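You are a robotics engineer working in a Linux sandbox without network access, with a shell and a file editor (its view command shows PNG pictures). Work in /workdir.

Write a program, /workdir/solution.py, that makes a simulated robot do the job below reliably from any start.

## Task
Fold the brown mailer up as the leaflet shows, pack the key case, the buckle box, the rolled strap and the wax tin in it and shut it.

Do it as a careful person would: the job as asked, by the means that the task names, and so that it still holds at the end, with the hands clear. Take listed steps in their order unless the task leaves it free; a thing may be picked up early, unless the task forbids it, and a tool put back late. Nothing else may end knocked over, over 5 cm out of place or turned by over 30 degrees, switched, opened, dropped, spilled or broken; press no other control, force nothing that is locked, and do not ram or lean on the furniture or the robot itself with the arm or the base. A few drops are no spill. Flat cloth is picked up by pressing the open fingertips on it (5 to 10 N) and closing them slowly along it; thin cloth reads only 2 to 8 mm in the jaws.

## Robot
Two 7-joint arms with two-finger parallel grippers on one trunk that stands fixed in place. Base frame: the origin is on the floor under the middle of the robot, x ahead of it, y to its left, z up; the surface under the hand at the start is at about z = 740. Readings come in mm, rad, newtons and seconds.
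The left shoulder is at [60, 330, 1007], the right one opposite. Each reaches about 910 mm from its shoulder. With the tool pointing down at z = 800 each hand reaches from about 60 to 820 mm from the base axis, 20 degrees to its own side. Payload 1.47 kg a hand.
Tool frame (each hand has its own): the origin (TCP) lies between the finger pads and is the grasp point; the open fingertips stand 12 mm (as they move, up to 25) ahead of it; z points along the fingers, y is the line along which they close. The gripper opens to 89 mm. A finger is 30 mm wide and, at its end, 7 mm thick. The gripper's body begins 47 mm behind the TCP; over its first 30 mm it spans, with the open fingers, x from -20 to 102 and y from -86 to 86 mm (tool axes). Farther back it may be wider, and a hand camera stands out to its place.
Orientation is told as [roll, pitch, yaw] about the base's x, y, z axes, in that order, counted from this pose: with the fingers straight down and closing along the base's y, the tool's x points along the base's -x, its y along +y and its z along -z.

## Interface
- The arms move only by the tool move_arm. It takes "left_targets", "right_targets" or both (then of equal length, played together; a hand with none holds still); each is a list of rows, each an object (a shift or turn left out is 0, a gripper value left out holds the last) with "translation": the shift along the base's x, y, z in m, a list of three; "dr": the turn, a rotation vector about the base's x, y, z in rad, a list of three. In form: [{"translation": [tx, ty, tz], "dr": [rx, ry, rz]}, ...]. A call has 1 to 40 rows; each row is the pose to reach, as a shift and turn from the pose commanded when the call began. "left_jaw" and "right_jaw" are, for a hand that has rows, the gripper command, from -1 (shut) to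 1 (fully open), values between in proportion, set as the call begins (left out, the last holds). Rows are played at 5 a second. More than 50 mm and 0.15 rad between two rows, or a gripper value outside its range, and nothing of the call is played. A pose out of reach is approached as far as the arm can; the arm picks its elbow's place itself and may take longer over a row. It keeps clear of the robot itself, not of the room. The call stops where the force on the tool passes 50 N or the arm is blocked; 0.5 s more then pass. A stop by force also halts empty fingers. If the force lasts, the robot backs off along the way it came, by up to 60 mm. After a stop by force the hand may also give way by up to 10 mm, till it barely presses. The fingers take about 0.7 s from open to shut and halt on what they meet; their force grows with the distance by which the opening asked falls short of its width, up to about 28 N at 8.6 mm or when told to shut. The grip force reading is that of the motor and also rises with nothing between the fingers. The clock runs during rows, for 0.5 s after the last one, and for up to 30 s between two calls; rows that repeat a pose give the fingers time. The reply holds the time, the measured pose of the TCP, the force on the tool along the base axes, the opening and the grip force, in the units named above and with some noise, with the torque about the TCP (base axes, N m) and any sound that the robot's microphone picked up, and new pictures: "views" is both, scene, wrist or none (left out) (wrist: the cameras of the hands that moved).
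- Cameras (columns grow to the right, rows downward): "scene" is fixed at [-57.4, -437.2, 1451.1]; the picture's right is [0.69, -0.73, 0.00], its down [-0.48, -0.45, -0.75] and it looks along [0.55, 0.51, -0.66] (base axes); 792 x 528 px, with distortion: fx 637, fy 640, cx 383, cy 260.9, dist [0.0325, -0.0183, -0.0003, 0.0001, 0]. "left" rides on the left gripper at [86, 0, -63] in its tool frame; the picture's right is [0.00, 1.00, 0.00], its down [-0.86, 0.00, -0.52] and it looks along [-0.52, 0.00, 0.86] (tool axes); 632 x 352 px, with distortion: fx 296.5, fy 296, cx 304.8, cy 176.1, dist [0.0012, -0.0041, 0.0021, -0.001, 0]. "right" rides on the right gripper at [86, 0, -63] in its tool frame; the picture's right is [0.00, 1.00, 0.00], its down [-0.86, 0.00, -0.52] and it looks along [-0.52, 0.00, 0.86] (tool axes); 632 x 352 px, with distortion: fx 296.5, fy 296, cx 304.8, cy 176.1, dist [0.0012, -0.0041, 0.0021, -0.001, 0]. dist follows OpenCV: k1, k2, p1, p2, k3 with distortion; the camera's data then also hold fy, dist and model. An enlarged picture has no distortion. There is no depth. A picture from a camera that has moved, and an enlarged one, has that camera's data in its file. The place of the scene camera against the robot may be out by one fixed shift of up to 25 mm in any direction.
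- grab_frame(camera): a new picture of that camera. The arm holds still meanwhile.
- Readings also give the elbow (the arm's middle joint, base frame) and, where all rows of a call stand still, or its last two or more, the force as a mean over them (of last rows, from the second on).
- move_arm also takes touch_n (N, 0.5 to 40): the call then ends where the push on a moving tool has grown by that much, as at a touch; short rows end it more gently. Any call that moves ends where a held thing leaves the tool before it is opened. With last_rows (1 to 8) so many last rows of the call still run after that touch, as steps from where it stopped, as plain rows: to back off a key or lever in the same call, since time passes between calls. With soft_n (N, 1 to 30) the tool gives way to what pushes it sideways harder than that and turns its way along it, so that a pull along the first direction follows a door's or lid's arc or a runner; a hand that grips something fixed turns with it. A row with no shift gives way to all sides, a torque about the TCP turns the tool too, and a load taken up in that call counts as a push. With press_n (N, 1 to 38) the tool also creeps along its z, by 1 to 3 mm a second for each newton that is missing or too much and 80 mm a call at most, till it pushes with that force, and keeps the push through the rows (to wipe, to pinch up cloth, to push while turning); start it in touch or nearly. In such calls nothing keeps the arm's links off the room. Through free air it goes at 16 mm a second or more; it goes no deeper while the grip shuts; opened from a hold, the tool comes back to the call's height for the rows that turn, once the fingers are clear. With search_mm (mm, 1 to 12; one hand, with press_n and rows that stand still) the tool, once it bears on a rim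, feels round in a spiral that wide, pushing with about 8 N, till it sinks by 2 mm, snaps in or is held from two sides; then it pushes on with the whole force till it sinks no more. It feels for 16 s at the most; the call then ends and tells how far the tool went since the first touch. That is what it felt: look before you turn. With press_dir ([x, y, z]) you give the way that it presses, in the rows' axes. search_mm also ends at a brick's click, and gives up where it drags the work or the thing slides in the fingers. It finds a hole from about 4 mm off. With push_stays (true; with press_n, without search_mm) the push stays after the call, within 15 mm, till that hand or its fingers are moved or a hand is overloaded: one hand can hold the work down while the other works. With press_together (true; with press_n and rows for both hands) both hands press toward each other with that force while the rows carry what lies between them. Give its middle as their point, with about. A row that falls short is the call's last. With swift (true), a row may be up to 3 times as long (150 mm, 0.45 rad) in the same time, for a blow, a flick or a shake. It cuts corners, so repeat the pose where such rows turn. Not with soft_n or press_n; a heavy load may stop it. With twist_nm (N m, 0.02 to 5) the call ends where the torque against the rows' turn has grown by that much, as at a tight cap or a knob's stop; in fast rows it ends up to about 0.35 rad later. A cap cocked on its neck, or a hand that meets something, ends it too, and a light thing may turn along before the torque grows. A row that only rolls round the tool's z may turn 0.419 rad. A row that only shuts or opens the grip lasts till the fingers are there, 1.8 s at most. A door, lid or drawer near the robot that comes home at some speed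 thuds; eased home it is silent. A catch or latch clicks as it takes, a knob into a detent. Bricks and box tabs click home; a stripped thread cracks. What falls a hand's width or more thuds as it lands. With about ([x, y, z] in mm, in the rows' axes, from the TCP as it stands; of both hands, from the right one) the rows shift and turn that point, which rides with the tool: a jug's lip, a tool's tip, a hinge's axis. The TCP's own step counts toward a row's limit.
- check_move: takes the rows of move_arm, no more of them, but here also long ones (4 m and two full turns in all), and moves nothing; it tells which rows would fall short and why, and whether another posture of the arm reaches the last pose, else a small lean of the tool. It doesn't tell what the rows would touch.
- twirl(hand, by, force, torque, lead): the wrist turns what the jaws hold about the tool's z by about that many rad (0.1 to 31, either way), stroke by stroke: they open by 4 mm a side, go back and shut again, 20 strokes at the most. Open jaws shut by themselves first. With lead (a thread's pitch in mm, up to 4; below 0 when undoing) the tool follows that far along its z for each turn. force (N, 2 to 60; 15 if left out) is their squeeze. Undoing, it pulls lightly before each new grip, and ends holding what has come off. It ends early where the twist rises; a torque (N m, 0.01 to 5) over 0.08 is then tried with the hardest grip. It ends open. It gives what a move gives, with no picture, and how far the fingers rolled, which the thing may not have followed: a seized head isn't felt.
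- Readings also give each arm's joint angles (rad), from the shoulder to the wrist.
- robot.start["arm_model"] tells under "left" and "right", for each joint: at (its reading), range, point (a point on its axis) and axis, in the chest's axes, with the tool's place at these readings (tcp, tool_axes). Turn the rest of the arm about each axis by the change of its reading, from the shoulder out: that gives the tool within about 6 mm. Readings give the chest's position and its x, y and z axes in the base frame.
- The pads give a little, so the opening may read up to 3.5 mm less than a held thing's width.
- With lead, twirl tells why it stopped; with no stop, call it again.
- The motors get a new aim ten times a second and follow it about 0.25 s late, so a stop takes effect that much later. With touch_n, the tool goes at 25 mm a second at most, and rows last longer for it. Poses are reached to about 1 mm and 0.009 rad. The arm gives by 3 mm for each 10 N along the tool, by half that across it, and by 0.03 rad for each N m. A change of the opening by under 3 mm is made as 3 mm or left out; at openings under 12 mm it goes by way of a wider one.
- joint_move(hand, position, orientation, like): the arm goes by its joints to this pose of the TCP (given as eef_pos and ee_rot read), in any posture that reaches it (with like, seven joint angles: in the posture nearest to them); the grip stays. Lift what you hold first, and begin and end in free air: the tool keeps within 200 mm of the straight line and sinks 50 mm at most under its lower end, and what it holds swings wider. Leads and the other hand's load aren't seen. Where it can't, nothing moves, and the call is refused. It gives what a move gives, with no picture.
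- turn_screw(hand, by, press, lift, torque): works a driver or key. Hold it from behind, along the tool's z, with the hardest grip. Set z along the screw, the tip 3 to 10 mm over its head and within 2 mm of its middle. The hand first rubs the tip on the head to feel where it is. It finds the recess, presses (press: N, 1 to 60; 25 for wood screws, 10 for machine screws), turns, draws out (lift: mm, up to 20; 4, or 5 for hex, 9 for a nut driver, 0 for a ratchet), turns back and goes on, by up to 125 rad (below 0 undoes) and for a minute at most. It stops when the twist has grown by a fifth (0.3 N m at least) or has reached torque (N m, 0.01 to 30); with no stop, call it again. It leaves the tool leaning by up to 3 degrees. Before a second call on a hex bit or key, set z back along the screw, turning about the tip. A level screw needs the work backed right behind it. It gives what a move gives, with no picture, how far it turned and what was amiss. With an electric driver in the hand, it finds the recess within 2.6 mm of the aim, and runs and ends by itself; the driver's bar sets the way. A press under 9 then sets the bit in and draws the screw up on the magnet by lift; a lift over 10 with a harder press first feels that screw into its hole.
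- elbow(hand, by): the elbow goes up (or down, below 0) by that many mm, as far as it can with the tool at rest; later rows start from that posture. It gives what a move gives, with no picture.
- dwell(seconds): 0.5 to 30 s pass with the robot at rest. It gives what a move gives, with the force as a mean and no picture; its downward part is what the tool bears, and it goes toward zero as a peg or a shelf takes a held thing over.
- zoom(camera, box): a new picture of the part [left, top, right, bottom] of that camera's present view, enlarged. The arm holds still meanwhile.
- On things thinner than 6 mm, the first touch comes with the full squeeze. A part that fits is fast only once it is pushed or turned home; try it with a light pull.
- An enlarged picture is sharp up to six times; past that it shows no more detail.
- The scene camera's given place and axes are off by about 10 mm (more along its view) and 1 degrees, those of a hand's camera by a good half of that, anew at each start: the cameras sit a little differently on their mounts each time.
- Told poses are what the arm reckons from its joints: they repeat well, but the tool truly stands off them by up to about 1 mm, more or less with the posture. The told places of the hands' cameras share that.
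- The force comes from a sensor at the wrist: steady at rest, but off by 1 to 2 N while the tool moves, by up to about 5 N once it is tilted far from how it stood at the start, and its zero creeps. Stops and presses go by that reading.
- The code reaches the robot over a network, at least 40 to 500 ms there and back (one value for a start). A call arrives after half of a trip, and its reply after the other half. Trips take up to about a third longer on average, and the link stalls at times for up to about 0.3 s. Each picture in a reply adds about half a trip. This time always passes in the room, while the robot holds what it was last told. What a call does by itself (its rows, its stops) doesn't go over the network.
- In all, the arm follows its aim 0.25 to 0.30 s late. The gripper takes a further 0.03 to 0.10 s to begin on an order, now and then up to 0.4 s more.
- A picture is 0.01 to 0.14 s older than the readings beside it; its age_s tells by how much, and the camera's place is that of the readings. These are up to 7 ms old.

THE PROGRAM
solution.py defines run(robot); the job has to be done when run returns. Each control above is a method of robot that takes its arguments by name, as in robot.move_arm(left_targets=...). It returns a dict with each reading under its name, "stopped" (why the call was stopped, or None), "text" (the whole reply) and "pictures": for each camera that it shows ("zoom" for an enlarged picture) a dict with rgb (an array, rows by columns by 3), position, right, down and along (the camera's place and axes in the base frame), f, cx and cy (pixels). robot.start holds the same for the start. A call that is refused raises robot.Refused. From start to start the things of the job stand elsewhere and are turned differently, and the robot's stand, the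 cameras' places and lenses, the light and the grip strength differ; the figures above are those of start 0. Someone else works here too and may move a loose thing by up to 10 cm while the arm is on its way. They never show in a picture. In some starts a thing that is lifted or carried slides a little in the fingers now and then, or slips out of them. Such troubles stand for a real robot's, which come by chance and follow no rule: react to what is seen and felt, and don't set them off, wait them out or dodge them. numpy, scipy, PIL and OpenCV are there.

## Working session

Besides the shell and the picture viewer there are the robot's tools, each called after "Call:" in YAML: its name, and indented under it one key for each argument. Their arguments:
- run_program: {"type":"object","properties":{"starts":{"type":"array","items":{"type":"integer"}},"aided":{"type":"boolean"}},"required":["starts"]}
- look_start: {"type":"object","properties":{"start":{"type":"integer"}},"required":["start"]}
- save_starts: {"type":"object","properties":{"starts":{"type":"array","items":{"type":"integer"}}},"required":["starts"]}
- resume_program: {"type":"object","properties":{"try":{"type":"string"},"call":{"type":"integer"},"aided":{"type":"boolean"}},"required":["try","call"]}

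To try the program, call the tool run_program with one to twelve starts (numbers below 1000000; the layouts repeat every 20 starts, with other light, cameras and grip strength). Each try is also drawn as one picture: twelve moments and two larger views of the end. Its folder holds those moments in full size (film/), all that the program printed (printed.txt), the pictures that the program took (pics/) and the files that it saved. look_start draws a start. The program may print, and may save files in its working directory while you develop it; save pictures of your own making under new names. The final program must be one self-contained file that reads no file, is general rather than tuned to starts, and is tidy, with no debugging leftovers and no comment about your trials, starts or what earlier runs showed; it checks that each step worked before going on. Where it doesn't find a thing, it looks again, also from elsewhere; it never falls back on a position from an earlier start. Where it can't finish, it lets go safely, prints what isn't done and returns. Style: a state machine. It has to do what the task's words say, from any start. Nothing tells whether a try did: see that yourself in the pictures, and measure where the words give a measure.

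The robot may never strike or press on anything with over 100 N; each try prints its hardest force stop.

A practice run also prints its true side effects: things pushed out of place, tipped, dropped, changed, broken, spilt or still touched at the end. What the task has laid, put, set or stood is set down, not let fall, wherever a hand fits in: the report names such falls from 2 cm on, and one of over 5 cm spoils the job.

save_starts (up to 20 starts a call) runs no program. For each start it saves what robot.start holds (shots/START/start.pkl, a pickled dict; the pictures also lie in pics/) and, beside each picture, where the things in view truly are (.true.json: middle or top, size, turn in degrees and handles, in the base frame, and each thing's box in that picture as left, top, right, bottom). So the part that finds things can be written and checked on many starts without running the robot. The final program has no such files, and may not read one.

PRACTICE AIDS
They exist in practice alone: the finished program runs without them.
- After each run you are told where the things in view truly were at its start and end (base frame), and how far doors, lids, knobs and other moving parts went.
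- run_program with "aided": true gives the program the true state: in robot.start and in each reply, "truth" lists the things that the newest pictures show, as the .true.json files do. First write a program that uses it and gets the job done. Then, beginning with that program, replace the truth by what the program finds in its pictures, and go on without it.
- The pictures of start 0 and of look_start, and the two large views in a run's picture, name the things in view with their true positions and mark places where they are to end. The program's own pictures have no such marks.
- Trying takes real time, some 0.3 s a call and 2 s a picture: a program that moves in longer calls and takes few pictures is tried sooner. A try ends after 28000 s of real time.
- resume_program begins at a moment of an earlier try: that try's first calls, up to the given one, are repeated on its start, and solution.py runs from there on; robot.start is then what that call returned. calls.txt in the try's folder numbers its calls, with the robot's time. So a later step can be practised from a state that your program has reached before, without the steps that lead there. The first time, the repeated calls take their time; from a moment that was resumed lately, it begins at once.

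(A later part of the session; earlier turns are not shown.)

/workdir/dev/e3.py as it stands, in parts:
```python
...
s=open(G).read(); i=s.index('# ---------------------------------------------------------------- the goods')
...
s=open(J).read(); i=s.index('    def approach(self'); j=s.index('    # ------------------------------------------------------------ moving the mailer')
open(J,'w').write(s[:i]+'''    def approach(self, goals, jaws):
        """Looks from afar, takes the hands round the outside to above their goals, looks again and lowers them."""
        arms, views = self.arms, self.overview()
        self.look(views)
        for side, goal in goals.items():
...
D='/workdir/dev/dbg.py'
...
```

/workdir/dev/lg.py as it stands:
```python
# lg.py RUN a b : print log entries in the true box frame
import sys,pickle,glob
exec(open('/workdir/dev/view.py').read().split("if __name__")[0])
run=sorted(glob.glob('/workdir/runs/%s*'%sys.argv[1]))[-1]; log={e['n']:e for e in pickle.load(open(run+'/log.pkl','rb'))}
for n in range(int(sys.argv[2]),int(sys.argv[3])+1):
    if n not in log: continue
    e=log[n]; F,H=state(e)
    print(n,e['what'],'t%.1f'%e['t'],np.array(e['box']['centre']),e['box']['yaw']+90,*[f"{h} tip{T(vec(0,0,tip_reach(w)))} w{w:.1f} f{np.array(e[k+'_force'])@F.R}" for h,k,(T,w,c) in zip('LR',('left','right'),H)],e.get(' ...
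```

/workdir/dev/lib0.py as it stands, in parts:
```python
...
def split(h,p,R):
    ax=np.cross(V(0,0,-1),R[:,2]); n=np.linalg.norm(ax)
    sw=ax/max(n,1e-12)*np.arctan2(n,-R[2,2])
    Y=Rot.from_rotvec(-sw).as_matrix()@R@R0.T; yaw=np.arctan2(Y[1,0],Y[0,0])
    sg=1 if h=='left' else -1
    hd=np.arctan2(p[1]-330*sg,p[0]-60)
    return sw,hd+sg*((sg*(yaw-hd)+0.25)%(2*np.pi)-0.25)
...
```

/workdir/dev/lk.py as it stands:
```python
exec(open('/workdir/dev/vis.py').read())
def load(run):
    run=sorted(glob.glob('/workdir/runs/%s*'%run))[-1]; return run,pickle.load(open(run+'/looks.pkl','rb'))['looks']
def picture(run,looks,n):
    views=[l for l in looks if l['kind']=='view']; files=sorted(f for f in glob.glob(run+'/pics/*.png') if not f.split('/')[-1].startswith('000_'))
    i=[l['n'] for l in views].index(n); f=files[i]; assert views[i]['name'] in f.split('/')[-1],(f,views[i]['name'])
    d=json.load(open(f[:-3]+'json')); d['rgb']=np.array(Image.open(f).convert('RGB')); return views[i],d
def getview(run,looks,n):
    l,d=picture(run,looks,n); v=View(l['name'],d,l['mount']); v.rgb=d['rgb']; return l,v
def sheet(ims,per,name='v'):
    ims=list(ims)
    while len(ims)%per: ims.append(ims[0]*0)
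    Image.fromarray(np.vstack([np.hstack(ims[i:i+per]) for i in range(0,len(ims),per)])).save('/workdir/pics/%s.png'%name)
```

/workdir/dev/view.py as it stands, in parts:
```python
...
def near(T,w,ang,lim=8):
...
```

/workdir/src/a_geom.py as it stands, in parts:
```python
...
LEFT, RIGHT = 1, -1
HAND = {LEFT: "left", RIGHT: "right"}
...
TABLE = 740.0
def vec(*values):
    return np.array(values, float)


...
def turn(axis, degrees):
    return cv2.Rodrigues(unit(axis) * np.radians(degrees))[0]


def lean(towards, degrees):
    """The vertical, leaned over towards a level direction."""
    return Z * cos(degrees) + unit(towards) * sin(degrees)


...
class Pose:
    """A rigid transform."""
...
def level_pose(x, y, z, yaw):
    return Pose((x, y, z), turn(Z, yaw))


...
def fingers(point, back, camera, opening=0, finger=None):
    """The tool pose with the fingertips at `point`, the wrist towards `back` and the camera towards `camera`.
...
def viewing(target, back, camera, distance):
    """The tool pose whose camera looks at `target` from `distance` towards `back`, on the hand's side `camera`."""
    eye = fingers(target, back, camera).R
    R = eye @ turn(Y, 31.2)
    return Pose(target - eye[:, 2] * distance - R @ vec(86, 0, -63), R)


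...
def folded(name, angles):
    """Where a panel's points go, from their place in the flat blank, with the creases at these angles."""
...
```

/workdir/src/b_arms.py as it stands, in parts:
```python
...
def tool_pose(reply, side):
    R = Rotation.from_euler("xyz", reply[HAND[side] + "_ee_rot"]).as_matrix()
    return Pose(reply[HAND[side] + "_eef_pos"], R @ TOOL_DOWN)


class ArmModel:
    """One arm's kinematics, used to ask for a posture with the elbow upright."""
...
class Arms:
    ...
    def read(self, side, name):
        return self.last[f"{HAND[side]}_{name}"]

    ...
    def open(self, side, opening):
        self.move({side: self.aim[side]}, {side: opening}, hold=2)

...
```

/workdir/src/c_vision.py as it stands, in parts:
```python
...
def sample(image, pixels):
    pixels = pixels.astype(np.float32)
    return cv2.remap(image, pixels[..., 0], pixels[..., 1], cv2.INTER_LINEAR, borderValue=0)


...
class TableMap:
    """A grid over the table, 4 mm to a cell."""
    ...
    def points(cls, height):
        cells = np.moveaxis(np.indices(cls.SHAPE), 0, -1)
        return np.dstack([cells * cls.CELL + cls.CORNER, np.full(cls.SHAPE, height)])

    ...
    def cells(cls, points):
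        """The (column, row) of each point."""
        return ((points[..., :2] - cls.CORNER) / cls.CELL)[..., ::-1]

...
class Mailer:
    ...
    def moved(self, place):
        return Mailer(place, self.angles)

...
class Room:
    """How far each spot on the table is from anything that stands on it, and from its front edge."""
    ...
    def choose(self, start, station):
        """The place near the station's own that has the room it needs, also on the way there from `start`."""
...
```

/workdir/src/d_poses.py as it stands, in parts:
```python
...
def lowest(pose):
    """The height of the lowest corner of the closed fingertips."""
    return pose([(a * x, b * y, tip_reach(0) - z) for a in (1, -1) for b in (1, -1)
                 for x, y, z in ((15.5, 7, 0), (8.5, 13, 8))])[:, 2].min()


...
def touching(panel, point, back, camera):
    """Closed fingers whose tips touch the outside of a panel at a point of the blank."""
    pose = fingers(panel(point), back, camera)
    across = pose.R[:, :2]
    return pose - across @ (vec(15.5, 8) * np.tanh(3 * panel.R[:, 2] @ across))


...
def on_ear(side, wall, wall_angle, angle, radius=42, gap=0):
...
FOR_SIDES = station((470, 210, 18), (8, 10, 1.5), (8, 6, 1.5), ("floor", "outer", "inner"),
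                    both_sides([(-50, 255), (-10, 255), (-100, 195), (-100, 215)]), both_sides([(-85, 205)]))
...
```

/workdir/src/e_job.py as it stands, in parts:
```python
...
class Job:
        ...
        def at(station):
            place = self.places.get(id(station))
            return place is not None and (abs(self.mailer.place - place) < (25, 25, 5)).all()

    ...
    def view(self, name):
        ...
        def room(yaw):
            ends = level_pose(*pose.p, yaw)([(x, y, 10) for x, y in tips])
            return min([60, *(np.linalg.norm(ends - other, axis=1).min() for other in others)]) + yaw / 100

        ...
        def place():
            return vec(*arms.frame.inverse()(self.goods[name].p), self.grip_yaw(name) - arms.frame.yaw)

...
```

```bash
cd /workdir; cat runs/070_start87/trace.txt | cut -c1-200 | sed -n 12,90p
```

```text
272 t573 L[1 2 4]w60 R[-0 -0 24]w0 (466,212,-0) 19/0 LFE=102 LI=41 LT=38 LO=92 LBE=99
273 t575 L[-0 1 3]w60 R[0 0 -0]w0 (466,212,-0) 19/0 
274 t577 L[-0 2 3]w60 R[-0 0 0]w0 (466,212,-0) 19/0 LFE=98
275 t579 L[-0 2 3]w60 R[0 0 3]w0 (466,212,-0) 19/0 front=84
276 t580 L[-0 2 3]w60 R[0 0 -0]w0 (466,211,-0) 19/0 
277 t582 L[-1 1 3]w60 R[0 0 0]w0 (466,211,-0) 19/0 LFE=93
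278 t586 L[-0 1 2]w60 R[-1 -0 4]w0 (466,211,-0) 19/0 LFE=90 LBE=90
279 t588 L[1 0 3]w54 R[-1 0 3]w0 (467,212,-0) 19/0 LI=50 LT=58
280 t590 L[0 0 3]w46 R[-1 0 3]w0 (467,212,-0) 19/0 LT=76
281 t592 L[1 -0 2]w40 R[-1 0 3]w0 (467,212,-0) 19/0 LI=54 LT=89
282 t593 L[0 -1 2]w34 R[-0 1 2]w0 (467,214,-0) 19/0 LI=61
283 t595 L[0 -1 3]w26 R[0 0 2]w0 (467,214,-0) 19/0 LI=66 LT=93
284 t598 L[-0 0 1]w26 R[0 0 0]w0 (467,214,0) 19/0 back=85
285 t599 L[-0 1 1]w26 R[-0 0 -0]w0 (467,214,-0) 19/0 
286 t601 L[1 1 0]w27 R[-2 -1 19]w0 (467,214,-0) 19/0 
287 t603 L[0 1 0]w27 R[1 1 25]w0 (467,214,-0) 19/0 
288 t606 L[1 3 1]w20 R[0 0 25]w0 (467,214,-0) 19/0 LI=82 LT=84
289 t608 L[2 4 -2]w10 R[-0 -0 25]w0 (467,214,-0) 19/0 LI=110 LT=70
290 t611 L[-9 8 20]w10 R[1 0 24]w0 (467,214,-0) 19/0 LI=106 LT=74
291 t613 L[-0 1 1]w30 R[-0 -0 25]w0 (467,214,-0) 19/0 LI=103
293 t616 L[-0 0 1]w0 R[-0 -0 25]w0 (467,214,-0) 19/0 
295 t619 L[-1 1 14]w0 R[0 0 25]w0 (467,214,-0) 19/0 front=88 back=87 LI=98 LT=81 heard: click, click
296 t621 L[-0 0 22]w0 R[1 0 25]w0 (467,214,-0) 19/0 LI=90 LT=89
297 t623 L[-0 0 22]w0 R[0 -0 25]w0 (467,214,-0) 19/0 
298 t625 L[-0 1 0]w0 R[-0 -0 25]w0 (467,214,-0) 19/0 
299 t627 L[-0 0 1]w0 R[0 0 -0]w0 (467,214,-0) 19/0 
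== tip the lid back at call 299 t627
   look [466.7 214.5  18.9] misfit 0.002 0.3s err [-0.3  0.5 -0.1] {'RFE': (85, 79), 'RBE': (81, 77)}
   look [466.8 214.8  19. ] misfit 0.002 0.5s err [-0.2  0.8 -0. ] {'RFE': (86, 79), 'RBE': (82, 77)}
314 t648 L[-2 1 14]w0 R[0 0 -0]w0 (467,214,-0) 19/0 
315 t649 L[-0 0 19]w0 R[1 0 -0]w0 (467,214,-0) 19/0 
316 t656 L[0 0 19]w0 R[-1 1 1]w0 (467,214,-0) 19/0 lid=-18
317 t659 L[1 0 19]w0 R[1 -0 -0]w0 (467,214,-0) 19/0 lid=-6
318 t661 L[-0 1 0]w0 R[1 0 -0]w0 (467,214,-0) 19/0 
== roll the right side in at call 318 t661
   look [466.9 214.6  19. ] misfit 0.002 0.4s err [-0.1  0.6 -0. ] {'RFE': (87, 79), 'RBE': (82, 77)}
   look [466.8 214.5  19. ] misfit 0.001 0.6s err [-0.2  0.5 -0. ] {'RFE': (88, 79), 'RBE': (82, 77)}
333 t685 L[-2 1 25]w0 R[-0 0 -0]w0 (467,214,-0) 19/0 
334 t686 L[-1 2 26]w0 R[0 0 -0]w0 (467,214,-0) 19/0 
335 t692 L[-1 1 25]w0 R[0 -1 0]w0 (467,214,-0) 19/0 RFE=89 RI=6 RT=7
336 t693 L[-1 1 25]w0 R[0 -0 -1]w60 (467,214,-0) 19/0 RT=6
337 t697 L[-1 1 26]w0 R[1 0 2]w60 (467,214,-0) 19/0 RI=13 RT=65 RO=90
338 t699 L[-1 1 26]w0 R[1 0 1]w52 (467,214,-0) 19/0 RI=10 RT=93 RBE=90
339 t701 L[-1 1 25]w0 R[0 1 2]w46 (467,214,-0) 19/0 RI=20 RT=100
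340 t703 L[-1 1 25]w0 R[0 1 2]w40 (467,214,-0) 19/0 RI=39
341 t704 L[-0 1 25]w0 R[-0 2 2]w34 (467,214,-0) 19/0 RI=51
342 t706 L[-1 1 26]w0 R[0 2 2]w26 (467,214,-0) 19/0 RI=58
343 t709 L[-1 1 26]w0 R[0 1 -0]w22 (467,214,0) 19/0 RI=73 RT=91
344 t712 L[-1 1 25]w0 R[-0 -1 -1]w10 (467,213,-0) 19/0 RI=110 RT=69
345 t715 L[-1 1 25]w0 R[-4 -3 8]w9 (467,214,-0) 19/0 RT=71
346 t716 L[-1 1 25]w0 R[0 0 -0]w30 (467,214,-0) 19/0 RI=102 RT=78
347 t718 L[-2 2 26]w0 R[0 0 -0]w30 (467,214,-0) 19/0 
348 t720 L[-2 1 25]w0 R[0 0 -0]w0 (467,214,-0) 19/0 
350 t722 L[-1 1 24]w0 R[0 -0 14]w0 (467,214,-0) 19/0 RI=98 RT=81 heard: click, click
351 t724 L[-0 1 24]w0 R[2 0 20]w0 (467,214,-0) 19/0 RI=92 RT=87
352 t726 L[-1 1 25]w0 R[2 1 20]w0 (467,214,-0) 19/0 
353 t728 L[-2 2 25]w0 R[0 0 -0]w0 (467,214,-0) 19/0 back=89
354 t731 L[-1 1 1]w0 R[0 0 -0]w0 (467,213,-0) 19/0 
== place it for packing at call 354 t731
```

```bash
cd /workdir; cat > dev/t54.py <<'E'
import glob,pickle,numpy as np
for run in sorted(glob.glob('runs/06[29]_*')):
    log=pickle.load(open(run+'/log.pkl','rb'))
    out={}
    for e in log:
        ls=[l for l in e['text'].split('\n') if 'heard' in l]
        if ls: out.setdefault(e['tag'],[]).append(ls[0].replace('heard: ',''))
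    print(run[5:],out)
e=[e for e in log if 'heard' in e['text']][0]; print(e.keys()); print(e['text'])
E
python3 dev/t54.py
```

```text
062_start60 {'roll the left side in': ['click, click'], 'roll the right side in': ['click, click']}
062_start61 {'roll the left side in': ['click, click'], 'roll the right side in': ['click, click']}
062_start64 {'roll the left side in': ['click, click'], 'roll the right side in': ['click, click']}
062_start67 {'roll the left side in': ['click, click'], 'roll the right side in': ['click, click']}
062_start68 {'roll the left side in': ['click, click'], 'roll the right side in': ['click, click']}
062_start69 {}
062_start72 {'roll the left side in': ['click, click'], 'roll the right side in': ['click, click']}
062_start73 {'roll the left side in': ['click, click'], 'roll the right side in': ['click, click']}
062_start74 {'roll the left side in': ['click, click'], 'roll the right side in': ['click, click']}
062_start75 {'roll the left side in': ['click, click'], 'roll the right side in': ['click, click']}
062_start76 {'roll the left side in': ['click, click'], 'roll the right side in': ['click, click']}
062_start77 {'roll the left side in': ['click, click'], 'roll the right side in': ['click, click']}
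069_start81 {'roll the left side in': ['click, click'], 'roll the right side in': ['click, click']}
069_start82 {'tip the lid back': ['click, click'], 'roll the right side in': ['click, click']}
069_start83 {'roll the left side in': ['click, click'], 'roll the right side in': ['click, click']}
069_start85 {'roll the left side in': ['click, click'], 'roll the right side in': ['click, click']}
069_start86 {'roll the left side in': ['click, click'], 'roll the right side in': ['click, click']}
069_start87 {'roll the right side in': ['click, click']}
069_start89 {}
069_start90 {'roll the left side in': ['click, click'], 'roll the right side in': ['click, click']}
069_start98 {'roll the left side in': ['click, click'], 'roll the right side in': ['click, click']}
069_start99 {'roll the left side in': ['click, click'], 'roll the right side in': ['click, click']}
dict_keys(['stopped', 'text', 't', 'left_eef_pos', 'left_ee_rot', 'left_force', 'left_moment', 'left_gripper_width', 'left_finger_force', 'left_joint angles', 'left_elbow', 'right_eef_pos', 'right_ee_rot', 'right_force', 'right_moment', 'right_gripper_width', 'right_finger_force', 'right_joint angles', 'right_elbow', "left joints allow a turn about the tool's z of", 'chest position', 'chest axes', 'heard', 'ang', 'box', 'things', 'n', 'tag', 'what', 'belief'])
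t: 684.3
left_eef_pos: [401.3, 292.4, 833.9]
left_ee_rot: [0.002, 0.286, -2.822]
left_force: [-1.5, -0.8, 17.2]
left_moment: [0.06, 0.21, 0.02]
left_gripper_width: 0.0
left_finger_force: 21.8
left_joint angles: [-0.574, -0.429, 0.883, 2.873, 0.497, 0.347, 0.169]
left_elbow: [4.9, 246.0, 1287.0]
right_eef_pos: [514.8, 116.1, 843.9]
right_ee_rot: [-0.319, 0.0, 1.888]
right_force: [0.0, 0.0, -0.1]
right_moment: [0.02, 0.0, -0.01]
right_gripper_width: 0.0
right_finger_force: 22.7
right_joint angles: [0.946, 0.529, -0.157, 1.794, -0.14, 0.546, 2.183]
right_elbow: [178.9, -178.8, 1233.9]
left joints allow a turn about the tool's z of: [4.363, -3.316]
chest position: [-0.3, -0.1, 1006.9]
chest axes: [[1.0, 0.0, 0.0002], [0.0, 1.0, 0.0001], [-0.0002, -0.0001, 1.0]]
heard: click, click
```

```bash
cd /workdir; cat runs/069_start89/printed.txt; awk '/== place it for the sides/{p=1} p' runs/069_start89/trace.txt | cut -c1-260 | head -70; cat dev/t49.py
```

```text
[194] lift the left side: the right back ear crease did not fold
[233] lift the left side: the right back ear crease did not fold
[272] lift the left side: the right back ear crease did not fold
end recover call 272 t 541 shorts [(182, 'fold the right ears in'), (183, 'fold the right ears in'), (184, 'fold the right ears in'), (221, 'fold the right ears in'), (222, 'fold the right ears in'), (223, 'fold the right ears in'), (260, 'fold the right ears in'), (261, 'fold the right ears in'), (262, 'fold the right ears in')]
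== place it for the sides at call 118 t250
   look [432.5 210.4  28.3] misfit 0.001 0.4s err [-0.5  0.4  0.3] 
127 t264 L[-0 0 0]w0 R[0 0 0]w34 (433,210,0) 28/0 
   look [432.3 210.6  28.3] misfit 0.001 0.5s err [-0.7  0.6  0.3] 
   goal [486.3 218.6  21.3]
132 t270 L[-0 0 0]w0 R[0 0 -0]w3 (433,210,0) 28/0 
133 t274 L[-1 0 -0]w0 R[0 0 0]w3 (486,218,0) 21/0 back=71
134 t275 L[-0 0 -0]w0 R[0 1 -0]w24 (486,218,-0) 21/0 
== fold the left ears in at call 135 t276
   look [485.5 218.4  21.4] misfit 0.001 0.5s err [-0.5  0.4  0.4] 
145 t294 L[-0 0 -0]w0 R[0 0 1]w0 (486,218,-0) 21/0 
   look [485.1 218.7  21.4] misfit 0.003 0.8s err [-0.9  0.7  0.4] 
150 t300 L[-0 -0 0]w0 R[-1 -1 22]w0 (486,218,-0) 21/0 
151 t301 L[-0 -0 -0]w0 R[-1 0 25]w0 (486,218,-0) 21/0 
153 t311 L[0 1 -0]w0 R[-1 0 25]w0 (486,218,-0) 21/0 front=86 LFE=139
155 t319 L[-0 -0 -0]w0 R[-1 0 25]w0 (486,218,-0) 21/0 LFE=80
158 t330 L[-0 1 -0]w0 R[-1 0 25]w0 (486,218,-0) 21/0 back=73 LBE=138
160 t337 L[-0 -0 -0]w0 R[-1 0 25]w0 (486,218,-0) 21/0 back=70 LBE=80
161 t339 L[-0 0 -0]w0 R[0 0 1]w0 (486,218,-0) 21/0 
== fold the right ears in at call 161 t339
   look [485.3 218.6  21.4] misfit 0.001 0.5s err [-0.7  0.6  0.4] 
   look [485.3 217.9  21.4] misfit 0.001 0.9s err [-0.7 -0.1  0.4] 
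176 t360 L[-1 0 20]w0 R[0 0 2]w0 (486,218,-0) 21/0 
177 t361 L[-0 1 24]w0 R[1 1 1]w0 (486,218,-0) 21/0 
179 t371 L[0 1 24]w0 R[1 -0 2]w0 (486,218,-0) 21/0 RFE=140
181 t379 L[0 -0 23]w0 R[0 0 2]w0 (486,218,-0) 21/0 RFE=81
182 t380 L[0 -1 23]w0 R[1 0 1]w0 (486,218,-0) 21/0  right hand SHORT: row 4 (row 4: the arm is stretched; short by 16.0 mm and 0.035 rad)
183 t381 L[0 -1 23]w0 R[1 0 2]w0 (486,218,-0) 21/0  right hand SHORT: row 1 (row 1: the arm is stretched; short by 10.0 mm and 0.0 rad)
184 t382 L[0 -1 23]w0 R[1 -0 2]w0 (486,218,-0) 21/0  right hand SHORT: row 1 (row 1: the arm is stretched; short by 21.0 mm and 0.017 rad)
186 t392 L[-0 3 24]w0 R[1 1 2]w0 (487,221,-0) 23/0 front=82
187 t393 L[-0 0 -0]w0 R[0 0 2]w0 (487,221,-0) 23/0 
== lift the left side at call 187 t393
188 t396 L[0 0 -0]w0 R[0 1 1]w0 (487,221,-0) 23/0 RFE=75
   look [485.3 217.9  21.4] misfit 0.010 0.5s err [-1.7 -3.1 -1.6] {'RFE': (80, 75), 'RBE': (80, 0)}
!!  Trouble('the right back ear crease did not fold')
== recover at call 194 t402
   measure [486.6 221.3  23.2] misfit 0.001 4.6s err [-0.4  0.3  0.2] {'RFE': (80, 75)}
== fold the right ears in at call 201 t408
   look [486.5 221.7  23.2] misfit 0.001 0.6s err [-0.5  0.7  0.2] {'RFE': (81, 75)}
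210 t424 L[-0 0 -0]w0 R[1 0 2]w0 (487,221,-0) 23/0 
   look [486.6 220.9  23.2] misfit 0.001 0.9s err [-0.4 -0.1  0.2] {'RFE': (79, 75)}
214 t428 L[0 0 -0]w0 R[1 1 1]w0 (487,221,-0) 23/0 
215 t430 L[-3 2 19]w0 R[1 1 2]w0 (487,221,-0) 23/0 
216 t431 L[1 -0 25]w0 R[1 0 1]w0 (487,221,-0) 23/0 
217 t432 L[1 -1 24]w0 R[1 1 2]w0 (487,221,-0) 23/0 
218 t441 L[0 -0 25]w0 R[1 0 2]w0 (487,221,-0) 23/0 front=80 RFE=139
220 t449 L[1 -0 25]w0 R[1 1 2]w0 (487,221,-0) 23/0 RFE=82
221 t451 L[0 -0 25]w0 R[1 0 2]w0 (487,221,-0) 23/0  right hand SHORT: row 4 (row 4: the arm is stretched; short by 28.0 mm and 0.07 rad)
222 t452 L[1 -0 24]w0 R[1 0 2]w0 (487,221,-0) 23/0  right hand SHORT: row 1 (row 1: the arm is stretched; short by 8.0 mm and 0.0 rad)
223 t452 L[0 -0 25]w0 R[1 0 2]w0 (487,221,-0) 23/0  right hand SHORT: row 1 (row 1: the arm is stretched; short by 31.0 mm and 0.017 rad)
226 t463 L[-0 -0 -0]w0 R[0 1 2]w0 (487,221,-0) 23/0 
== lift the left side at call 226 t463
231 t471 L[-0 0 -0]w0 R[-0 1 1]w0 (487,221,-0) 23/0 
   look [486.6 220.9  23.2] misfit 0.001 0.6s err [-0.4 -0.1  0.2] {'RBE': (80, 0)}
!!  Trouble('the right back ear crease did not fold')
== recover at call 233 t472
   measure [486.7 221.4  23.2] misfit 0.001 4.5s err [-0.3  0.4  0.2] 
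== fold the right ears in at call 240 t478
   look [486.6 221.5  23.2] misfit 0.001 0.7s err [-0.4  0.5  0.2] 
247 t489 L[0 0 0]w0 R[1 1 2]w0 (487,221,-0) 23/0 
   look [486.7 220.9  23.2] misfit 0.001 0.9s err [-0.3 -0.1  0.2] {'tuck': (4, 0)}
254 t500 L[-2 0 20]w0 R[1 1 2]w0 (487,221,-0) 23/0 
255 t501 L[-1 -0 25]w0 R[1 1 2]w0 (487,221,-0) 23/0 
256 t502 L[-0 -1 25]w0 R[1 1 2]w0 (487,221,-0) 23/0 
257 t511 L[-1 -0 26]w0 R[1 0 2]w0 (487,221,-0) 23/0 RFE=136
259 t519 L[-1 0 26]w0 R[1 1 2]w0 (487,221,-0) 23/0 RFE=82
260 t521 L[-0 -1 26]w0 R[1 0 2]w0 (487,221,-0) 23/0  right hand SHORT: row 4 (row 4: the arm is stretched; short by 26.0 mm and 0.07 rad)
261 t522 L[-1 -0 26]w0 R[2 1 2]w0 (487,221,-0) 23/0  right hand SHORT: row 1 (row 1: the arm is stretched; short by 9.0 mm and 0.017 rad)
262 t522 L[-1 -0 26]w0 R[2 0 2]w0 (487,221,-0) 23/0  right hand SHORT: row 1 (row 1: the arm is stretched; short by 30.0 mm and 0.017 rad)
264 t532 L[-0 0 26]w0 R[1 1 2]w0 (487,221,-0) 23/0 
exec(open('/workdir/dev/lk.py').read())
ims=[]
for r in sorted(glob.glob('/workdir/runs/062*'))+sorted(glob.glob('/workdir/runs/058*')):
    D=pickle.load(open(r+'/looks.pkl','rb')); room=Room.__new__(Room); room.clear,room.inland,room.free=D['room']
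    start=np.array([s for s in D['snaps'] if s['places'][0]][0]['places'][0]); old=[s['places'][1] for s in D['snaps'] if s['places'][1]]
    p=room.choose(start,FOR_SIDES); F=level_pose(*p[:2],TABLE,p[2]); c=sample(room.clear,TableMap.cells(F(FOR_SIDES.needs))[None]).min()
    print(r[-2:],start,old[:1] and np.array(old[0]),p,'clear %.0f'%c)
    im=np.dstack([room.free*120+(room.inland>0)*60]*3).astype(np.uint8); im=cv2.resize(im,None,fx=2,fy=2,interpolation=0)
    for q in TableMap.cells(F(FOR_SIDES.needs)): cv2.circle(im,tuple(np.round(q*2).astype(int)),1,(255,255,0),-1)
    cv2.putText(im,r[-2:],(200,50),0,1,(255,0,0),2); ims.append(im[20:380,160:580])
sheet(ims[:12],4)
```

```bash
cd /workdir; cat > dev/t55.py <<'E'
import glob,pickle,numpy as np
np.set_printoptions(precision=3,suppress=True,linewidth=200)
for run in sorted(glob.glob('runs/06[29]_*')):
    log=pickle.load(open(run+'/log.pkl','rb')); D=pickle.load(open(run+'/looks.pkl','rb'))
    out={}
    for e in log:
        for s in('left','right'):
            k=(s[0].upper(),e['tag']); out[k]=min(out.get(k,9),e[s+'_joint angles'][3])
    pl=D['snaps'][-1]['places']
    print(run[9:],[np.round(p).astype(int).tolist() if p else None for p in pl],'; '.join('%s %s %.2f'%(*k,v) for k,v in out.items() if v<0.75))
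m=log[0]
S=pickle.load(open(glob.glob('shots/0/start.pkl')[0],'rb'))['arm_model']['right']
for k,v in S.items(): print(k,np.array(v))
E
python3 dev/t55.py
```

```text
start60 [[440, 205, 18], [470, 210, 18], [500, 150, 22]] 
start61 [[471, 205, 17], [470, 210, 18], [500, 150, 22]] 
start64 [[424, 182, 19], [470, 210, 18], [500, 150, 22]] R fold the right ears in 0.72; R pack the key case 0.34; R pack the wax tin 0.37
start67 [[440, 205, 18], [470, 216, 18], [500, 150, 22]] R fold the right ears in 0.69
start68 [[440, 205, 18], [470, 210, 18], [500, 150, 22]] R fold the right ears in 0.69
start69 [[430, 213, 24], [470, 210, 18], None] R fold the right ears in 0.74
start72 [[440, 205, 18], [470, 210, 18], [500, 150, 22]] R fold the right ears in 0.74; R pack the key case 0.46
start73 [[414, 208, 20], [470, 210, 18], [496, 150, 22]] R fold the right ears in 0.73
start74 [[440, 209, 18], [466, 234, 18], [500, 150, 22]] R fold the right ears in 0.60
start75 [[432, 205, 18], [470, 210, 18], [500, 150, 22]] 
start76 [[440, 205, 18], [470, 210, 18], [500, 150, 22]] 
start77 [[416, 228, 18], [470, 210, 18], [500, 150, 22]] R pack the wax tin 0.53
start81 [[471, 204, 17], [470, 210, 18], [500, 150, 22]] R fold the right ears in 0.74
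start82 [[440, 205, 18], [470, 210, 18], [500, 150, 22]] R pack the wax tin 0.43
start83 [[440, 205, 18], [470, 210, 18], [500, 150, 22]] 
start85 [[431, 191, 17], [470, 210, 18], [500, 150, 22]] R fold the right ears in 0.73
start86 [[472, 205, 18], [470, 210, 18], [500, 150, 22]] 
start87 [[440, 205, 18], [464, 213, 18], [500, 150, 22]] 
start89 [[429, 209, 25], [486, 219, 21], None] R fold the right ears in 0.33
start90 [[414, 190, 16], [470, 210, 18], [500, 150, 22]] 
start98 [[440, 205, 18], [470, 210, 18], [500, 150, 22]] 
start99 [[471, 204, 18], [470, 210, 18], [500, 150, 22]] 
at [ 1.262 -0.814 -0.695  2.181 -0.482  1.635 -2.432]
range [[-3.054  3.054]
 [-2.025  2.059]
 [-3.054  3.054]
 [-0.052  3.159]
 [-3.054  3.054]
 [-1.658  3.107]
 [-3.054  3.054]]
point [[  60.  -330.     0. ]
 [  60.  -330.     0. ]
 [  -4.7 -532.9  201.2]
 [  35.7 -516.8  230.5]
 [ 315.5 -324.7  320.8]
 [ 315.5 -324.7  320.8]
 [ 373.  -275.1  223.7]]
axis [[ 0.     0.     1.   ]
 [-0.953  0.304  0.   ]
 [-0.221 -0.693  0.687]
 [-0.598  0.652  0.466]
 [ 0.758  0.649  0.064]
 [-0.651  0.759  0.004]
 [-0.002  0.003 -1.   ]]
slides [False False False False False False False]
tcp [ 372.7 -274.7   73.9]
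tool_axes [[-1.     0.001  0.002]
 [ 0.001  1.     0.003]
 [-0.002  0.003 -1.   ]]
```

```bash
cd /workdir; cat > dev/reach.py <<'E'
import glob,pickle
for f in 'a_geom b_arms c_vision d_poses'.split(): exec(open(f'/workdir/src/{f}.py').read())
exec(open('/workdir/dev/view.py').read().split("if __name__")[0].split('\n',3)[3])
np.set_printoptions(precision=1,suppress=True,linewidth=200)
_S=pickle.load(open('/workdir/shots/0/start.pkl','rb')); _m=ArmModel(_S,RIGHT)
def wrist_len(q4):
    q=_m.at.copy(); q[3]=q4; moved=Pose()
    for i in range(4):
        R=Rotation.from_rotvec(_m.axes[i]*(q-_m.at)[i]).as_matrix(); moved=moved@Pose(_m.points[i]-R@_m.points[i],R)
    return np.linalg.norm(moved(_m.points[4])-_m.points[0])
_z=_m.tool.R[:,2]; _d=_m.tool.p-_m.points[5]; ALONG=_d@_z; OFF=np.linalg.norm(_d-ALONG*_z); LMAX=wrist_len(0.33)
def margin(T,side):
    c=T.p-T.R[:,2]*ALONG-vec(60,side*330,1007); a=c@T.R[:,2]; r=np.linalg.norm(c-a*T.R[:,2])
    return LMAX-np.hypot(a,r-OFF)
E
cat > dev/t56.py <<'E'
exec(open('/workdir/dev/reach.py').read())
print(ALONG,OFF,[(q,round(wrist_len(q),1)) for q in(0,.1,.2,.33,.5,.72,1)])
for place in((470,210,18),(466,234,18),(486,218,21),(487,221,23)):
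    F=level_pose(*place[:2],TABLE,place[2])
    print(place,[round(margin(F@on_ear(RIGHT,'back',74,a,47,4),RIGHT)) for a in(-22,0,20,40,80,143)],round(margin(F@(on_ear(RIGHT,'back',74,-22,47,4)-Y*75+Z*10),RIGHT)))
for run in sorted(glob.glob('runs/069_*')):
    log=pickle.load(open(run+'/log.pkl','rb')); out={}
    for e in log:
        for s in HAND:
            k=(HAND[s][0].upper(),e['tag']); m=margin(tool_pose(e,s),s)
            if m<out.get(k,(99,))[0]: out[k]=(m,e[HAND[s]+'_joint angles'][3],e['n'])
    print(run[9:],'; '.join('%s %s %.0f (%.2f) #%d'%(*k,*v) for k,v in out.items() if v[0]<45))
E
python3 dev/t56.py
```

```text
246.88639525950663 76.01683207933705 [(0, np.float64(636.1)), (0.1, np.float64(641.7)), (0.2, np.float64(645.7)), (0.33, np.float64(648.5)), (0.5, np.float64(648.1)), (0.72, np.float64(640.6)), (1, np.float64(620.1))]
(470, 210, 18) [11, 45, 79, 111, 162, 178] 18
(466, 234, 18) [3, 38, 71, 103, 152, 165] 13
(486, 218, 21) [-23, 11, 45, 77, 131, 152] -19
(487, 221, 23) [-36, -2, 32, 64, 119, 144] -34
start81 L place the blank 20 (0.90) #24; L raise the back wall 43 (1.13) #65; R fold the right ears in 11 (0.74) #181; R fold the wings in 31 (1.03) #471
start82 R fold the right ears in 12 (0.77) #182; R pack the wax tin -0 (0.43) #483; R fold the wings in 31 (1.02) #519
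start83 R fold the right ears in 12 (0.77) #182; R fold the wings in 34 (1.05) #472
start85 R fold the right ears in 10 (0.73) #183; R fold the wings in 33 (1.05) #473
start86 L raise the back wall 43 (1.13) #64; R fold the right ears in 14 (0.80) #181; R fold the wings in 33 (1.04) #495
start87 R fold the right ears in 11 (0.75) #183; R fold the wings in 28 (1.00) #478
start89 R fold the right ears in -0 (0.38) #261
start90 R fold the right ears in 11 (0.75) #182; R fold the wings in 31 (1.03) #475
start98 R fold the right ears in 11 (0.76) #181; R fold the wings in 37 (1.08) #474
start99 R fold the right ears in 12 (0.76) #182; R fold the wings in 33 (1.04) #474
```

```bash
cd /workdir; cat > dev/t57.py <<'E'
exec(open('/workdir/dev/reach.py').read())
def ear2(side, wall, wall_angle, angle, radius=42, gap=0, az=-20):
    ear, back = f"{HAND[side]} {wall} ear", wall == "back"
    panel = folded(ear, {wall: wall_angle, ear: angle})
    out = turn(Z, side * back * np.interp(angle, [-20, 40, 130], [az, 0, 32])) @ (side * Y)
    point = vec(76 if back else -82, side * (100 + radius), -gap)
    pose = touching(panel, point, lean(out, 33), out)
    pose.p[2] = fingers(panel(point), lean(out, 33), out).p[2]
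    return pose + Z * max(0, 7 - lowest(pose))
for az,first in((-20,-22),(-10,-22),(0,-22),(0,-30),(0,-36),(5,-36)):
    T=ear2(RIGHT,'back',74,first,47,4,az); ms=[]
    for place in((470,210,18),(466,234,18),(487,221,23)):
        F=level_pose(*place[:2],TABLE,place[2]); ms.append(round(min(margin(F@T,RIGHT),margin(F@(T-Y*75+Z*10),RIGHT))))
    print('az',az,'first',first,'margins',ms,'tip',T(vec(0,0,24.6)))
    for wall in(66,70,74):
        ang={'back':wall,'lid':4,'front':84,'right front ear':80}
        print('   ',wall,min((near(T+(-Y*75+Z*10)*k,0,ang,25) or [(99,)])[0] for k in np.linspace(0,1,9)))
for run,n in(('069_start82',483),):
    print(open(f'runs/{run}/calls.txt').read().split('\n')[n-4:n+2])
E
python3 dev/t57.py; grep -n "pack the wax" -A14 runs/069_start82/trace.txt | cut -c1-200; python3 dev/lg.py 069_start82 480 486 | cut -c1-200
```

```text
az -20 first -22 margins [11, 3, -36] tip [  97.9 -142.3   15.4]
    66 (np.float64(-3.7), 'blackbox', 'right wing')
    70 (np.float64(-0.8), 'blackbox', 'right wing')
    74 (np.float64(2.6), 'blackbox', 'right wing')
az -10 first -22 margins [37, 30, -9] tip [  96.7 -138.6   15.4]
    66 (np.float64(-4.3), 'blackbox', 'right wing')
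    70 (np.float64(-2.9), 'blackbox', 'right wing')
    74 (np.float64(-1.0), 'blackbox', 'right wing')
az 0 first -22 margins [61, 54, 16] tip [  97.1 -135.3   15.4]
    66 (np.float64(-4.1), 'blackbox', 'right wing')
    70 (np.float64(-3.9), 'blackbox', 'right wing')
    74 (np.float64(-3.8), 'blackbox', 'right wing')
az 0 first -30 margins [55, 47, 10] tip [ 102.4 -128.8   15.4]
    66 (np.float64(-8.4), 'blackbox', 'right wing')
    70 (np.float64(-8.6), 'blackbox', 'right wing')
    74 (np.float64(-8.6), 'blackbox', 'right wing')
az 0 first -36 margins [51, 43, 6] tip [ 106.  -124.3   15.4]
    66 (np.float64(-11.8), 'blackbox', 'right wing')
    70 (np.float64(-11.9), 'blackbox', 'right wing')
    74 (np.float64(-12.0), 'blackbox', 'right wing')
az 5 first -36 margins [62, 53, 18] tip [ 106.9 -124.4   15.4]
    66 (np.float64(-11.0), 'blackbox', 'right wing')
    70 (np.float64(-11.7), 'blackbox', 'right wing')
    74 (np.float64(-12.4), 'blackbox', 'right wing')
['480 887.1 s joint_move', '481 888.2 s dwell', '482 888.2 s grab_frame', '483 890.7 s joint_move', '484 891.8 s dwell', '485 891.8 s grab_frame']
255:== pack the wax tin at call 476 t880
256-479 t885 L[-0 0 0]w0 R[1 -1 -0]w89 (501,148,-0) 22/0 
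257-490 t899 L[-0 1 0]w0 R[1 -1 -1]w64 (501,148,-0) 22/0 
258-   good wax tin [ 300.5 -271.   749. ] 0.0 share 0.94 moved [0. 0. 0.] err [0.5 1.  0. ] 54.0
259-   good wax tin [ 300.5 -271.   749. ] 0.0 share 0.89 moved [0. 0. 0.] err [0.5 1.  0. ] 54.0
260-496 t906 L[0 1 0]w0 R[0 -1 0]w44 (501,148,-0) 22/0 
261-   look [500.9 148.7  22.1] misfit 0.002 0.4s err [-0.1  0.7  0.1] {'lid': (-3, -7), 'LFE': (85, 90), 'LBE': (82, 90), 'LW': (5, 1)}
262-   good wax tin [479.2 144.9 819.8] 22.2 share 0.93 moved [ 2.8  1.1 -4. ] err [ 2.2  1.9 -3.2] 30.2
263-504 t921 L[-0 1 0]w0 R[1 -1 -0]w44 (501,148,-0) 22/0  STOP stopped in row 11 (right hand): the force on the tool changed by as much as was asked; the
264-506 t924 L[-0 1 0]w0 R[0 -1 -0]w49 (501,148,-0) 22/0 
265-== check the goods at call 507 t926
266-508 t931 L[0 1 0]w0 R[0 -1 0]w0 (501,148,-0) 22/0 
267-   good key case [542.1 104.1 743. ] 24.7 share 1.01 moved [5.6 2.3 0. ] err [1.1 2.1 0.5] -0.3
268-   good buckle box [465.7 203.3 743. ] 21.9 share 0.94 moved [2.2 2.5 0. ] err [ 0.7 -0.7  0. ] -0.1
269-   good rolled strap [523.4 172.8 743. ] 2.2 share 1.01 moved [1.5 1.1 0. ] err [ 0.4 -0.2  0. ] 36.2
480 joint_move t887.1 [501. 148. 741.] 22.0 L tip[-13.  181.9 283.2] w0.0 f[-0.3  0.2  0.1] R tip[-138.5 -329.9  273.3] w88.8 f[ 0.1 -0.6  0. ] 
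481 dwell t888.2 [501. 148. 741.] 22.0 L tip[-13.  181.9 283.2] w0.0 f[-0.2  0.1  0. ] R tip[-138.5 -330.1  273.1] w88.8 f[ 0.4 -0.5 -0.1] 
483 joint_move t890.7 [501. 148. 741.] 22.0 L tip[-12.9 182.  283.2] w0.0 f[-0.1  0.3  0.2] R tip[ -37.1 -371.3  272.4] w88.8 f[ 0.4 -0.5 -0.2] 
484 dwell t891.8 [501. 148. 741.] 22.0 L tip[-12.9 182.  283.2] w0.0 f[-0.1  0.3  0.3] R tip[ -37.  -370.8  272.4] w88.8 f[ 0.4 -0.5 -0.1] 
486 joint_move t894.8 [501. 148. 741.] 22.0 L tip[-13.  181.9 283.1] w0.0 f[0.2 0.5 0.3] R tip[-240.1 -289.7  273.4] w88.8 f[ 0.2 -0.6  0. ] 
```

```bash
cd /workdir; cat > dev/t58.py <<'E'
exec(open('/workdir/dev/reach.py').read())
for y in(-350,-210,-100,0,120):
    print(y,[round(margin(viewing(vec(x,y,TABLE)+X*30,lean(-X,8),-X,380),RIGHT)) for x in(310,400,470,520,580,640)])
T=viewing(vec(580,-210,TABLE)+X*30,lean(-X,8),-X,380); print(T.p,T.R[:,2],T.R[:,0])
for run,tags in(('069_start82','wax'),('062_start64','pack the'),('062_start72','pack the key'),('062_start77','wax')):
    log=pickle.load(open(f'runs/{run}/log.pkl','rb'))
    for e in log:
        if tags in e['tag'] and e['what']=='joint_move' and margin(tool_pose(e,RIGHT),RIGHT)<60: print(run,e['n'],e['tag'],tool_pose(e,RIGHT).p,tool_pose(e,RIGHT).R[:,2],round(margin(tool_pose(e,RIGHT),RIGHT)),e['right_joint angles'])
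E
python3 dev/t58.py
```

```text
-350 [235, 164, 105, 61, 8, -47]
-210 [223, 153, 95, 52, -1, -56]
-100 [190, 123, 67, 25, -26, -79]
0 [144, 81, 27, -12, -61, -112]
120 [71, 14, -35, -71, -117, -165]
[ 611.3 -210.  1024.5] [-0.4  0.  -0.9] [-0.9  0.   0.4]
069_start82 483 pack the wax tin [ 610.5 -210.2 1023.7] [-0.4 -0.  -0.9] 0 [0.138, 0.946, 0.161, 0.429, -0.035, 2.166, -2.892]
062_start64 365 pack the key case [ 610.1 -210.1 1023.8] [-0.4  0.  -0.9] 0 [0.129, 0.995, 0.258, 0.344, -0.113, 2.206, -2.88]
062_start64 443 pack the wax tin [ 611.  -209.7 1024.4] [-0.4  0.  -0.9] 0 [0.14, 0.977, 0.171, 0.37, -0.04, 2.19, -2.892]
062_start64 449 pack the wax tin [ 500.5  -40.  1024.6] [-0.4 -0.  -0.9] 44 [0.279, 0.541, 0.323, 1.148, 0.059, 1.819, -2.546]
062_start72 399 pack the key case [ 610.4 -210.5 1023.8] [-0.4  0.  -0.9] 0 [0.138, 0.911, 0.141, 0.492, -0.017, 2.135, -2.897]
062_start72 405 pack the key case [ 501.4  -39.3 1024. ] [-0.4  0.  -0.9] 45 [0.29, 0.538, 0.309, 1.152, 0.065, 1.812, -2.557]
062_start72 423 pack the key case [ 610.4 -209.6 1023.8] [-0.4  0.  -0.9] 0 [0.133, 0.929, 0.176, 0.464, -0.044, 2.15, -2.889]
062_start72 429 pack the key case [ 501.2  -39.8 1024. ] [-0.4 -0.  -0.9] 44 [0.29, 0.541, 0.309, 1.148, 0.061, 1.819, -2.555]
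062_start77 474 pack the wax tin [ 610.  -210.4 1023.8] [-0.4  0.  -0.9] 1 [0.082, 0.899, 0.321, 0.531, -0.14, 2.121, -2.861]
```

```bash
cd /workdir; cat > dev/t59.py <<'E'
exec(open('/workdir/dev/t57.py').read().split('for az,first')[0])
for az,first in((-20,-22),(-6,-22),(0,-22),(0,-26)):
    T=ear2(RIGHT,'back',74,first,47,4,az)
    for wall in(66,70,74):
        ang={'back':wall,'lid':4,'front':84,'right front ear':80}
        N=sorted(sum((near(T+(-Y*75+Z*10)*k,0,ang,25) for k in np.linspace(0,1,9)),[]))
        print(az,first,wall,[n for n in N if 'back ear' in n[2]][:1],[n for n in N if 'wing' in n[2]][:1])
for az in(-20,0):
  for a in(-10,0,10,20,30,40):
    T=ear2(RIGHT,'back',74,a,np.interp(a,[0,40],[47,42]),0,az); N=near(T,0,{'back':72,'lid':4,'right back ear':max(a,0)},25)
    print(az,a,[n for n in N if 'back ear' in n[2]][:2],[n for n in N if 'wing' in n[2]][:1])
for y in(-350,-210,-100,0,120):
    r=[]
    for x in(310,400,470,520,580,640):
        tilt=np.interp(np.hypot(x-60,y+330),[430,730],[8,32]); r.append((round(tilt),round(margin(viewing(vec(x,y,TABLE)+X*30,lean(-X,tilt),-X,380),RIGHT))))
    print(y,r)
E
python3 dev/t59.py | sed 's/np.float64//g'
```

```text
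-20 -22 66 [((3.8), 'rib1', 'right back ear')] [((-3.7), 'blackbox', 'right wing')]
-20 -22 70 [((7.1), 'rib1', 'right back ear')] [((-0.8), 'blackbox', 'right wing')]
-20 -22 74 [((10.4), 'rib1', 'right back ear')] [((2.6), 'blackbox', 'right wing')]
-6 -22 66 [((-1.0), 'rib1', 'right back ear')] [((-4.3), 'blackbox', 'right wing')]
-6 -22 70 [((2.3), 'rib1', 'right back ear')] [((-3.4), 'blackbox', 'right wing')]
-6 -22 74 [((5.7), 'rib1', 'right back ear')] [((-2.3), 'blackbox', 'right wing')]
0 -22 66 [((-2.2), 'rib1', 'right back ear')] [((-4.1), 'blackbox', 'right wing')]
0 -22 70 [((1.1), 'rib1', 'right back ear')] [((-3.9), 'blackbox', 'right wing')]
0 -22 74 [((4.4), 'link1', 'right back ear')] [((-3.8), 'blackbox', 'right wing')]
0 -26 66 [((-0.2), 'rib1', 'right back ear')] [((-5.9), 'blackbox', 'right wing')]
0 -26 70 [((3.2), 'link1', 'right back ear')] [((-6.0), 'blackbox', 'right wing')]
0 -26 74 [((4.7), 'link1', 'right back ear')] [((-6.3), 'blackbox', 'right wing')]
-20 -10 [((-1.6), 'rib1', 'right back ear'), ((0.1), 'plate1', 'right back ear')] [((6.3), 'blackbox', 'right wing')]
-20 0 [((-4.8), 'plate1', 'right back ear'), ((-2.3), 'rib1', 'right back ear')] [((8.9), 'blackbox', 'right wing')]
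-20 10 [((-4.2), 'rib1', 'right back ear'), ((-3.9), 'plate1', 'right back ear')] [((11.3), 'blackbox', 'right wing')]
-20 20 [((-3.0), 'rib1', 'right back ear'), ((-2.3), 'plate1', 'right back ear')] [((15.9), 'blackbox', 'right wing')]
-20 30 [((-1.7), 'rib1', 'right back ear'), ((-1.3), 'plate1', 'right back ear')] [((21.2), 'blackbox', 'right wing')]
-20 40 [((-1.1), 'plate1', 'right back ear'), ((0.1), 'rib1', 'right back ear')] [((24.6), 'body', 'right wing')]
0 -10 [((-4.4), 'rib1', 'right back ear'), ((-3.2), 'plate1', 'right back ear')] [((5.8), 'blackbox', 'right wing')]
0 0 [((-4.8), 'plate1', 'right back ear'), ((-3.2), 'plate-1', 'right back ear')] [((12.1), 'blackbox', 'right wing')]
0 10 [((-5.0), 'plate1', 'right back ear'), ((-2.7), 'rib1', 'right back ear')] [((16.0), 'blackbox', 'right wing')]
0 20 [((-4.4), 'rib1', 'right back ear'), ((-3.2), 'plate1', 'right back ear')] [((19.4), 'blackbox', 'right wing')]
0 30 [((-2.2), 'rib1', 'right back ear'), ((-1.4), 'plate1', 'right back ear')] [((22.8), 'blackbox', 'right wing')]
0 40 [((-1.1), 'plate1', 'right back ear'), ((0.1), 'rib1', 'right back ear')] [((24.6), 'body', 'right wing')]
-350 [(8, 235), (8, 164), (8, 105), (10, 81), (15, 69), (20, 58)]
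-210 [(8, 223), (8, 153), (8, 95), (12, 81), (16, 68), (21, 57)]
-100 [(8, 190), (8, 123), (11, 91), (15, 77), (19, 63), (24, 51)]
0 [(8, 144), (12, 103), (16, 81), (19, 67), (23, 53), (27, 39)]
120 [(15, 105), (19, 76), (22, 56), (25, 42), (29, 27), (32, 11)]
```

```bash
cd /workdir; cat > dev/t59.py <<'E'
exec(open('/workdir/dev/t57.py').read().split('for az,first')[0])
for az,first,r,g in((-20,-22,47,4),(0,-22,50,10),(0,-15,52,14),(-5,-15,52,13),(-5,-22,52,8)):
    T=ear2(RIGHT,'back',74,first,r,g,az); ms=[]
    for place in((470,210,18),(466,234,18),(487,221,23)):
        F=level_pose(*place[:2],TABLE,place[2]); ms.append(round(min(margin(F@T,RIGHT),margin(F@(T-Y*75+Z*10),RIGHT))))
    print(az,first,r,g,ms,T(vec(0,0,24.6)))
    for wall in(66,70,74):
        ang={'back':wall,'lid':4,'front':84,'right front ear':80}
        N=sorted(sum((near(T+(-Y*75+Z*10)*k,0,ang,25) for k in np.linspace(0,1,9)),[]))
        print('   ',wall,[n for n in N if 'back ear' in n[2]][:1],[n for n in N if 'wing' in n[2]][:1])
E
python3 dev/t59.py | sed 's/np.float64//g'
cat > dev/t49.py <<'E'
exec(open('/workdir/dev/reach.py').read())
for r in sorted(glob.glob('/workdir/runs/062*'))+sorted(glob.glob('/workdir/runs/069*')):
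    D=pickle.load(open(r+'/looks.pkl','rb')); room=Room.__new__(Room); room.clear,room.inland,room.free=D['room']
    start=np.array([s for s in D['snaps'] if s['places'][0]][0]['places'][0]); out=[]
    for ab in((8,6,1.5),(6,10,1.2),(5,12,1)):
        st=FOR_SIDES._replace(above=vec(*ab)); p=room.choose(start,st); F=level_pose(*p[:2],TABLE,p[2]); c=sample(room.clear,TableMap.cells(F(FOR_SIDES.needs))[None]).min()
        out+=[p,'clear %.0f reach %.0f'%(c,margin(F@on_ear(RIGHT,'back',74,-22,47,4),RIGHT))]
    if np.abs(out[0]-FOR_SIDES.place).max()>1: print(r[-2:],start,*out)
E
python3 dev/t49.py
```

```text
-20 -22 47 4 [11, 3, -36] [  97.9 -142.3   15.4]
    66 [((3.8), 'rib1', 'right back ear')] [((-3.7), 'blackbox', 'right wing')]
    70 [((7.1), 'rib1', 'right back ear')] [((-0.8), 'blackbox', 'right wing')]
    74 [((10.4), 'rib1', 'right back ear')] [((2.6), 'blackbox', 'right wing')]
0 -22 50 10 [55, 47, 10] [ 103.5 -135.8   15.4]
    66 [((4.0), 'rib1', 'right back ear')] [((-3.6), 'blackbox', 'right wing')]
    70 [((7.2), 'link1', 'right back ear')] [((-3.6), 'blackbox', 'right wing')]
    74 [((8.7), 'link1', 'right back ear')] [((-3.4), 'blackbox', 'right wing')]
0 -15 52 14 [57, 50, 11] [ 102.6 -143.4   15.4]
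    66 [((4.4), 'rib1', 'right back ear')] [((3.1), 'blackbox', 'right wing')]
    70 [((7.6), 'rib1', 'right back ear')] [((3.1), 'blackbox', 'right wing')]
    74 [((10.8), 'rib1', 'right back ear')] [((3.2), 'blackbox', 'right wing')]
-5 -15 52 13 [47, 40, 1] [ 101.6 -145.5   15.4]
    66 [((4.6), 'rib1', 'right back ear')] [((3.9), 'blackbox', 'right wing')]
    70 [((7.8), 'rib1', 'right back ear')] [((4.7), 'blackbox', 'right wing')]
    74 [((11.0), 'rib1', 'right back ear')] [((5.5), 'blackbox', 'right wing')]
-5 -22 52 8 [45, 37, -1] [ 102.  -139.9   15.4]
    66 [((4.4), 'rib1', 'right back ear')] [((-1.5), 'blackbox', 'right wing')]
    70 [((7.7), 'rib1', 'right back ear')] [((-0.7), 'blackbox', 'right wing')]
    74 [((11.0), 'rib1', 'right back ear')] [((0.2), 'blackbox', 'right wing')]
67 [440. 205.  18.] [464. 213.  18.] clear 15 reach 15 [470. 216.  18.] clear 15 reach 8 [470. 216.  18.] clear 15 reach 8
69 [430.1 213.   24.3] [486. 224.  20.] clear 15 reach -20 [470.  238.   17.5] clear 15 reach 1 [470.  238.   17.5] clear 15 reach 1
74 [440. 209.  18.] [466.  234.   17.5] clear 15 reach 6 [470.  236.   17.5] clear 15 reach 2 [470.  236.   17.5] clear 15 reach 2
87 [440. 205.  18.] [464. 213.  18.] clear 15 reach 15 [470. 216.  18.] clear 15 reach 8 [470. 216.  18.] clear 15 reach 8
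89 [429.3 209.1  25.5] [487.3 221.1  20.5] clear 15 reach -23 [470.  234.   17.5] clear 15 reach 2 [470.  234.   17.5] clear 15 reach 2
```

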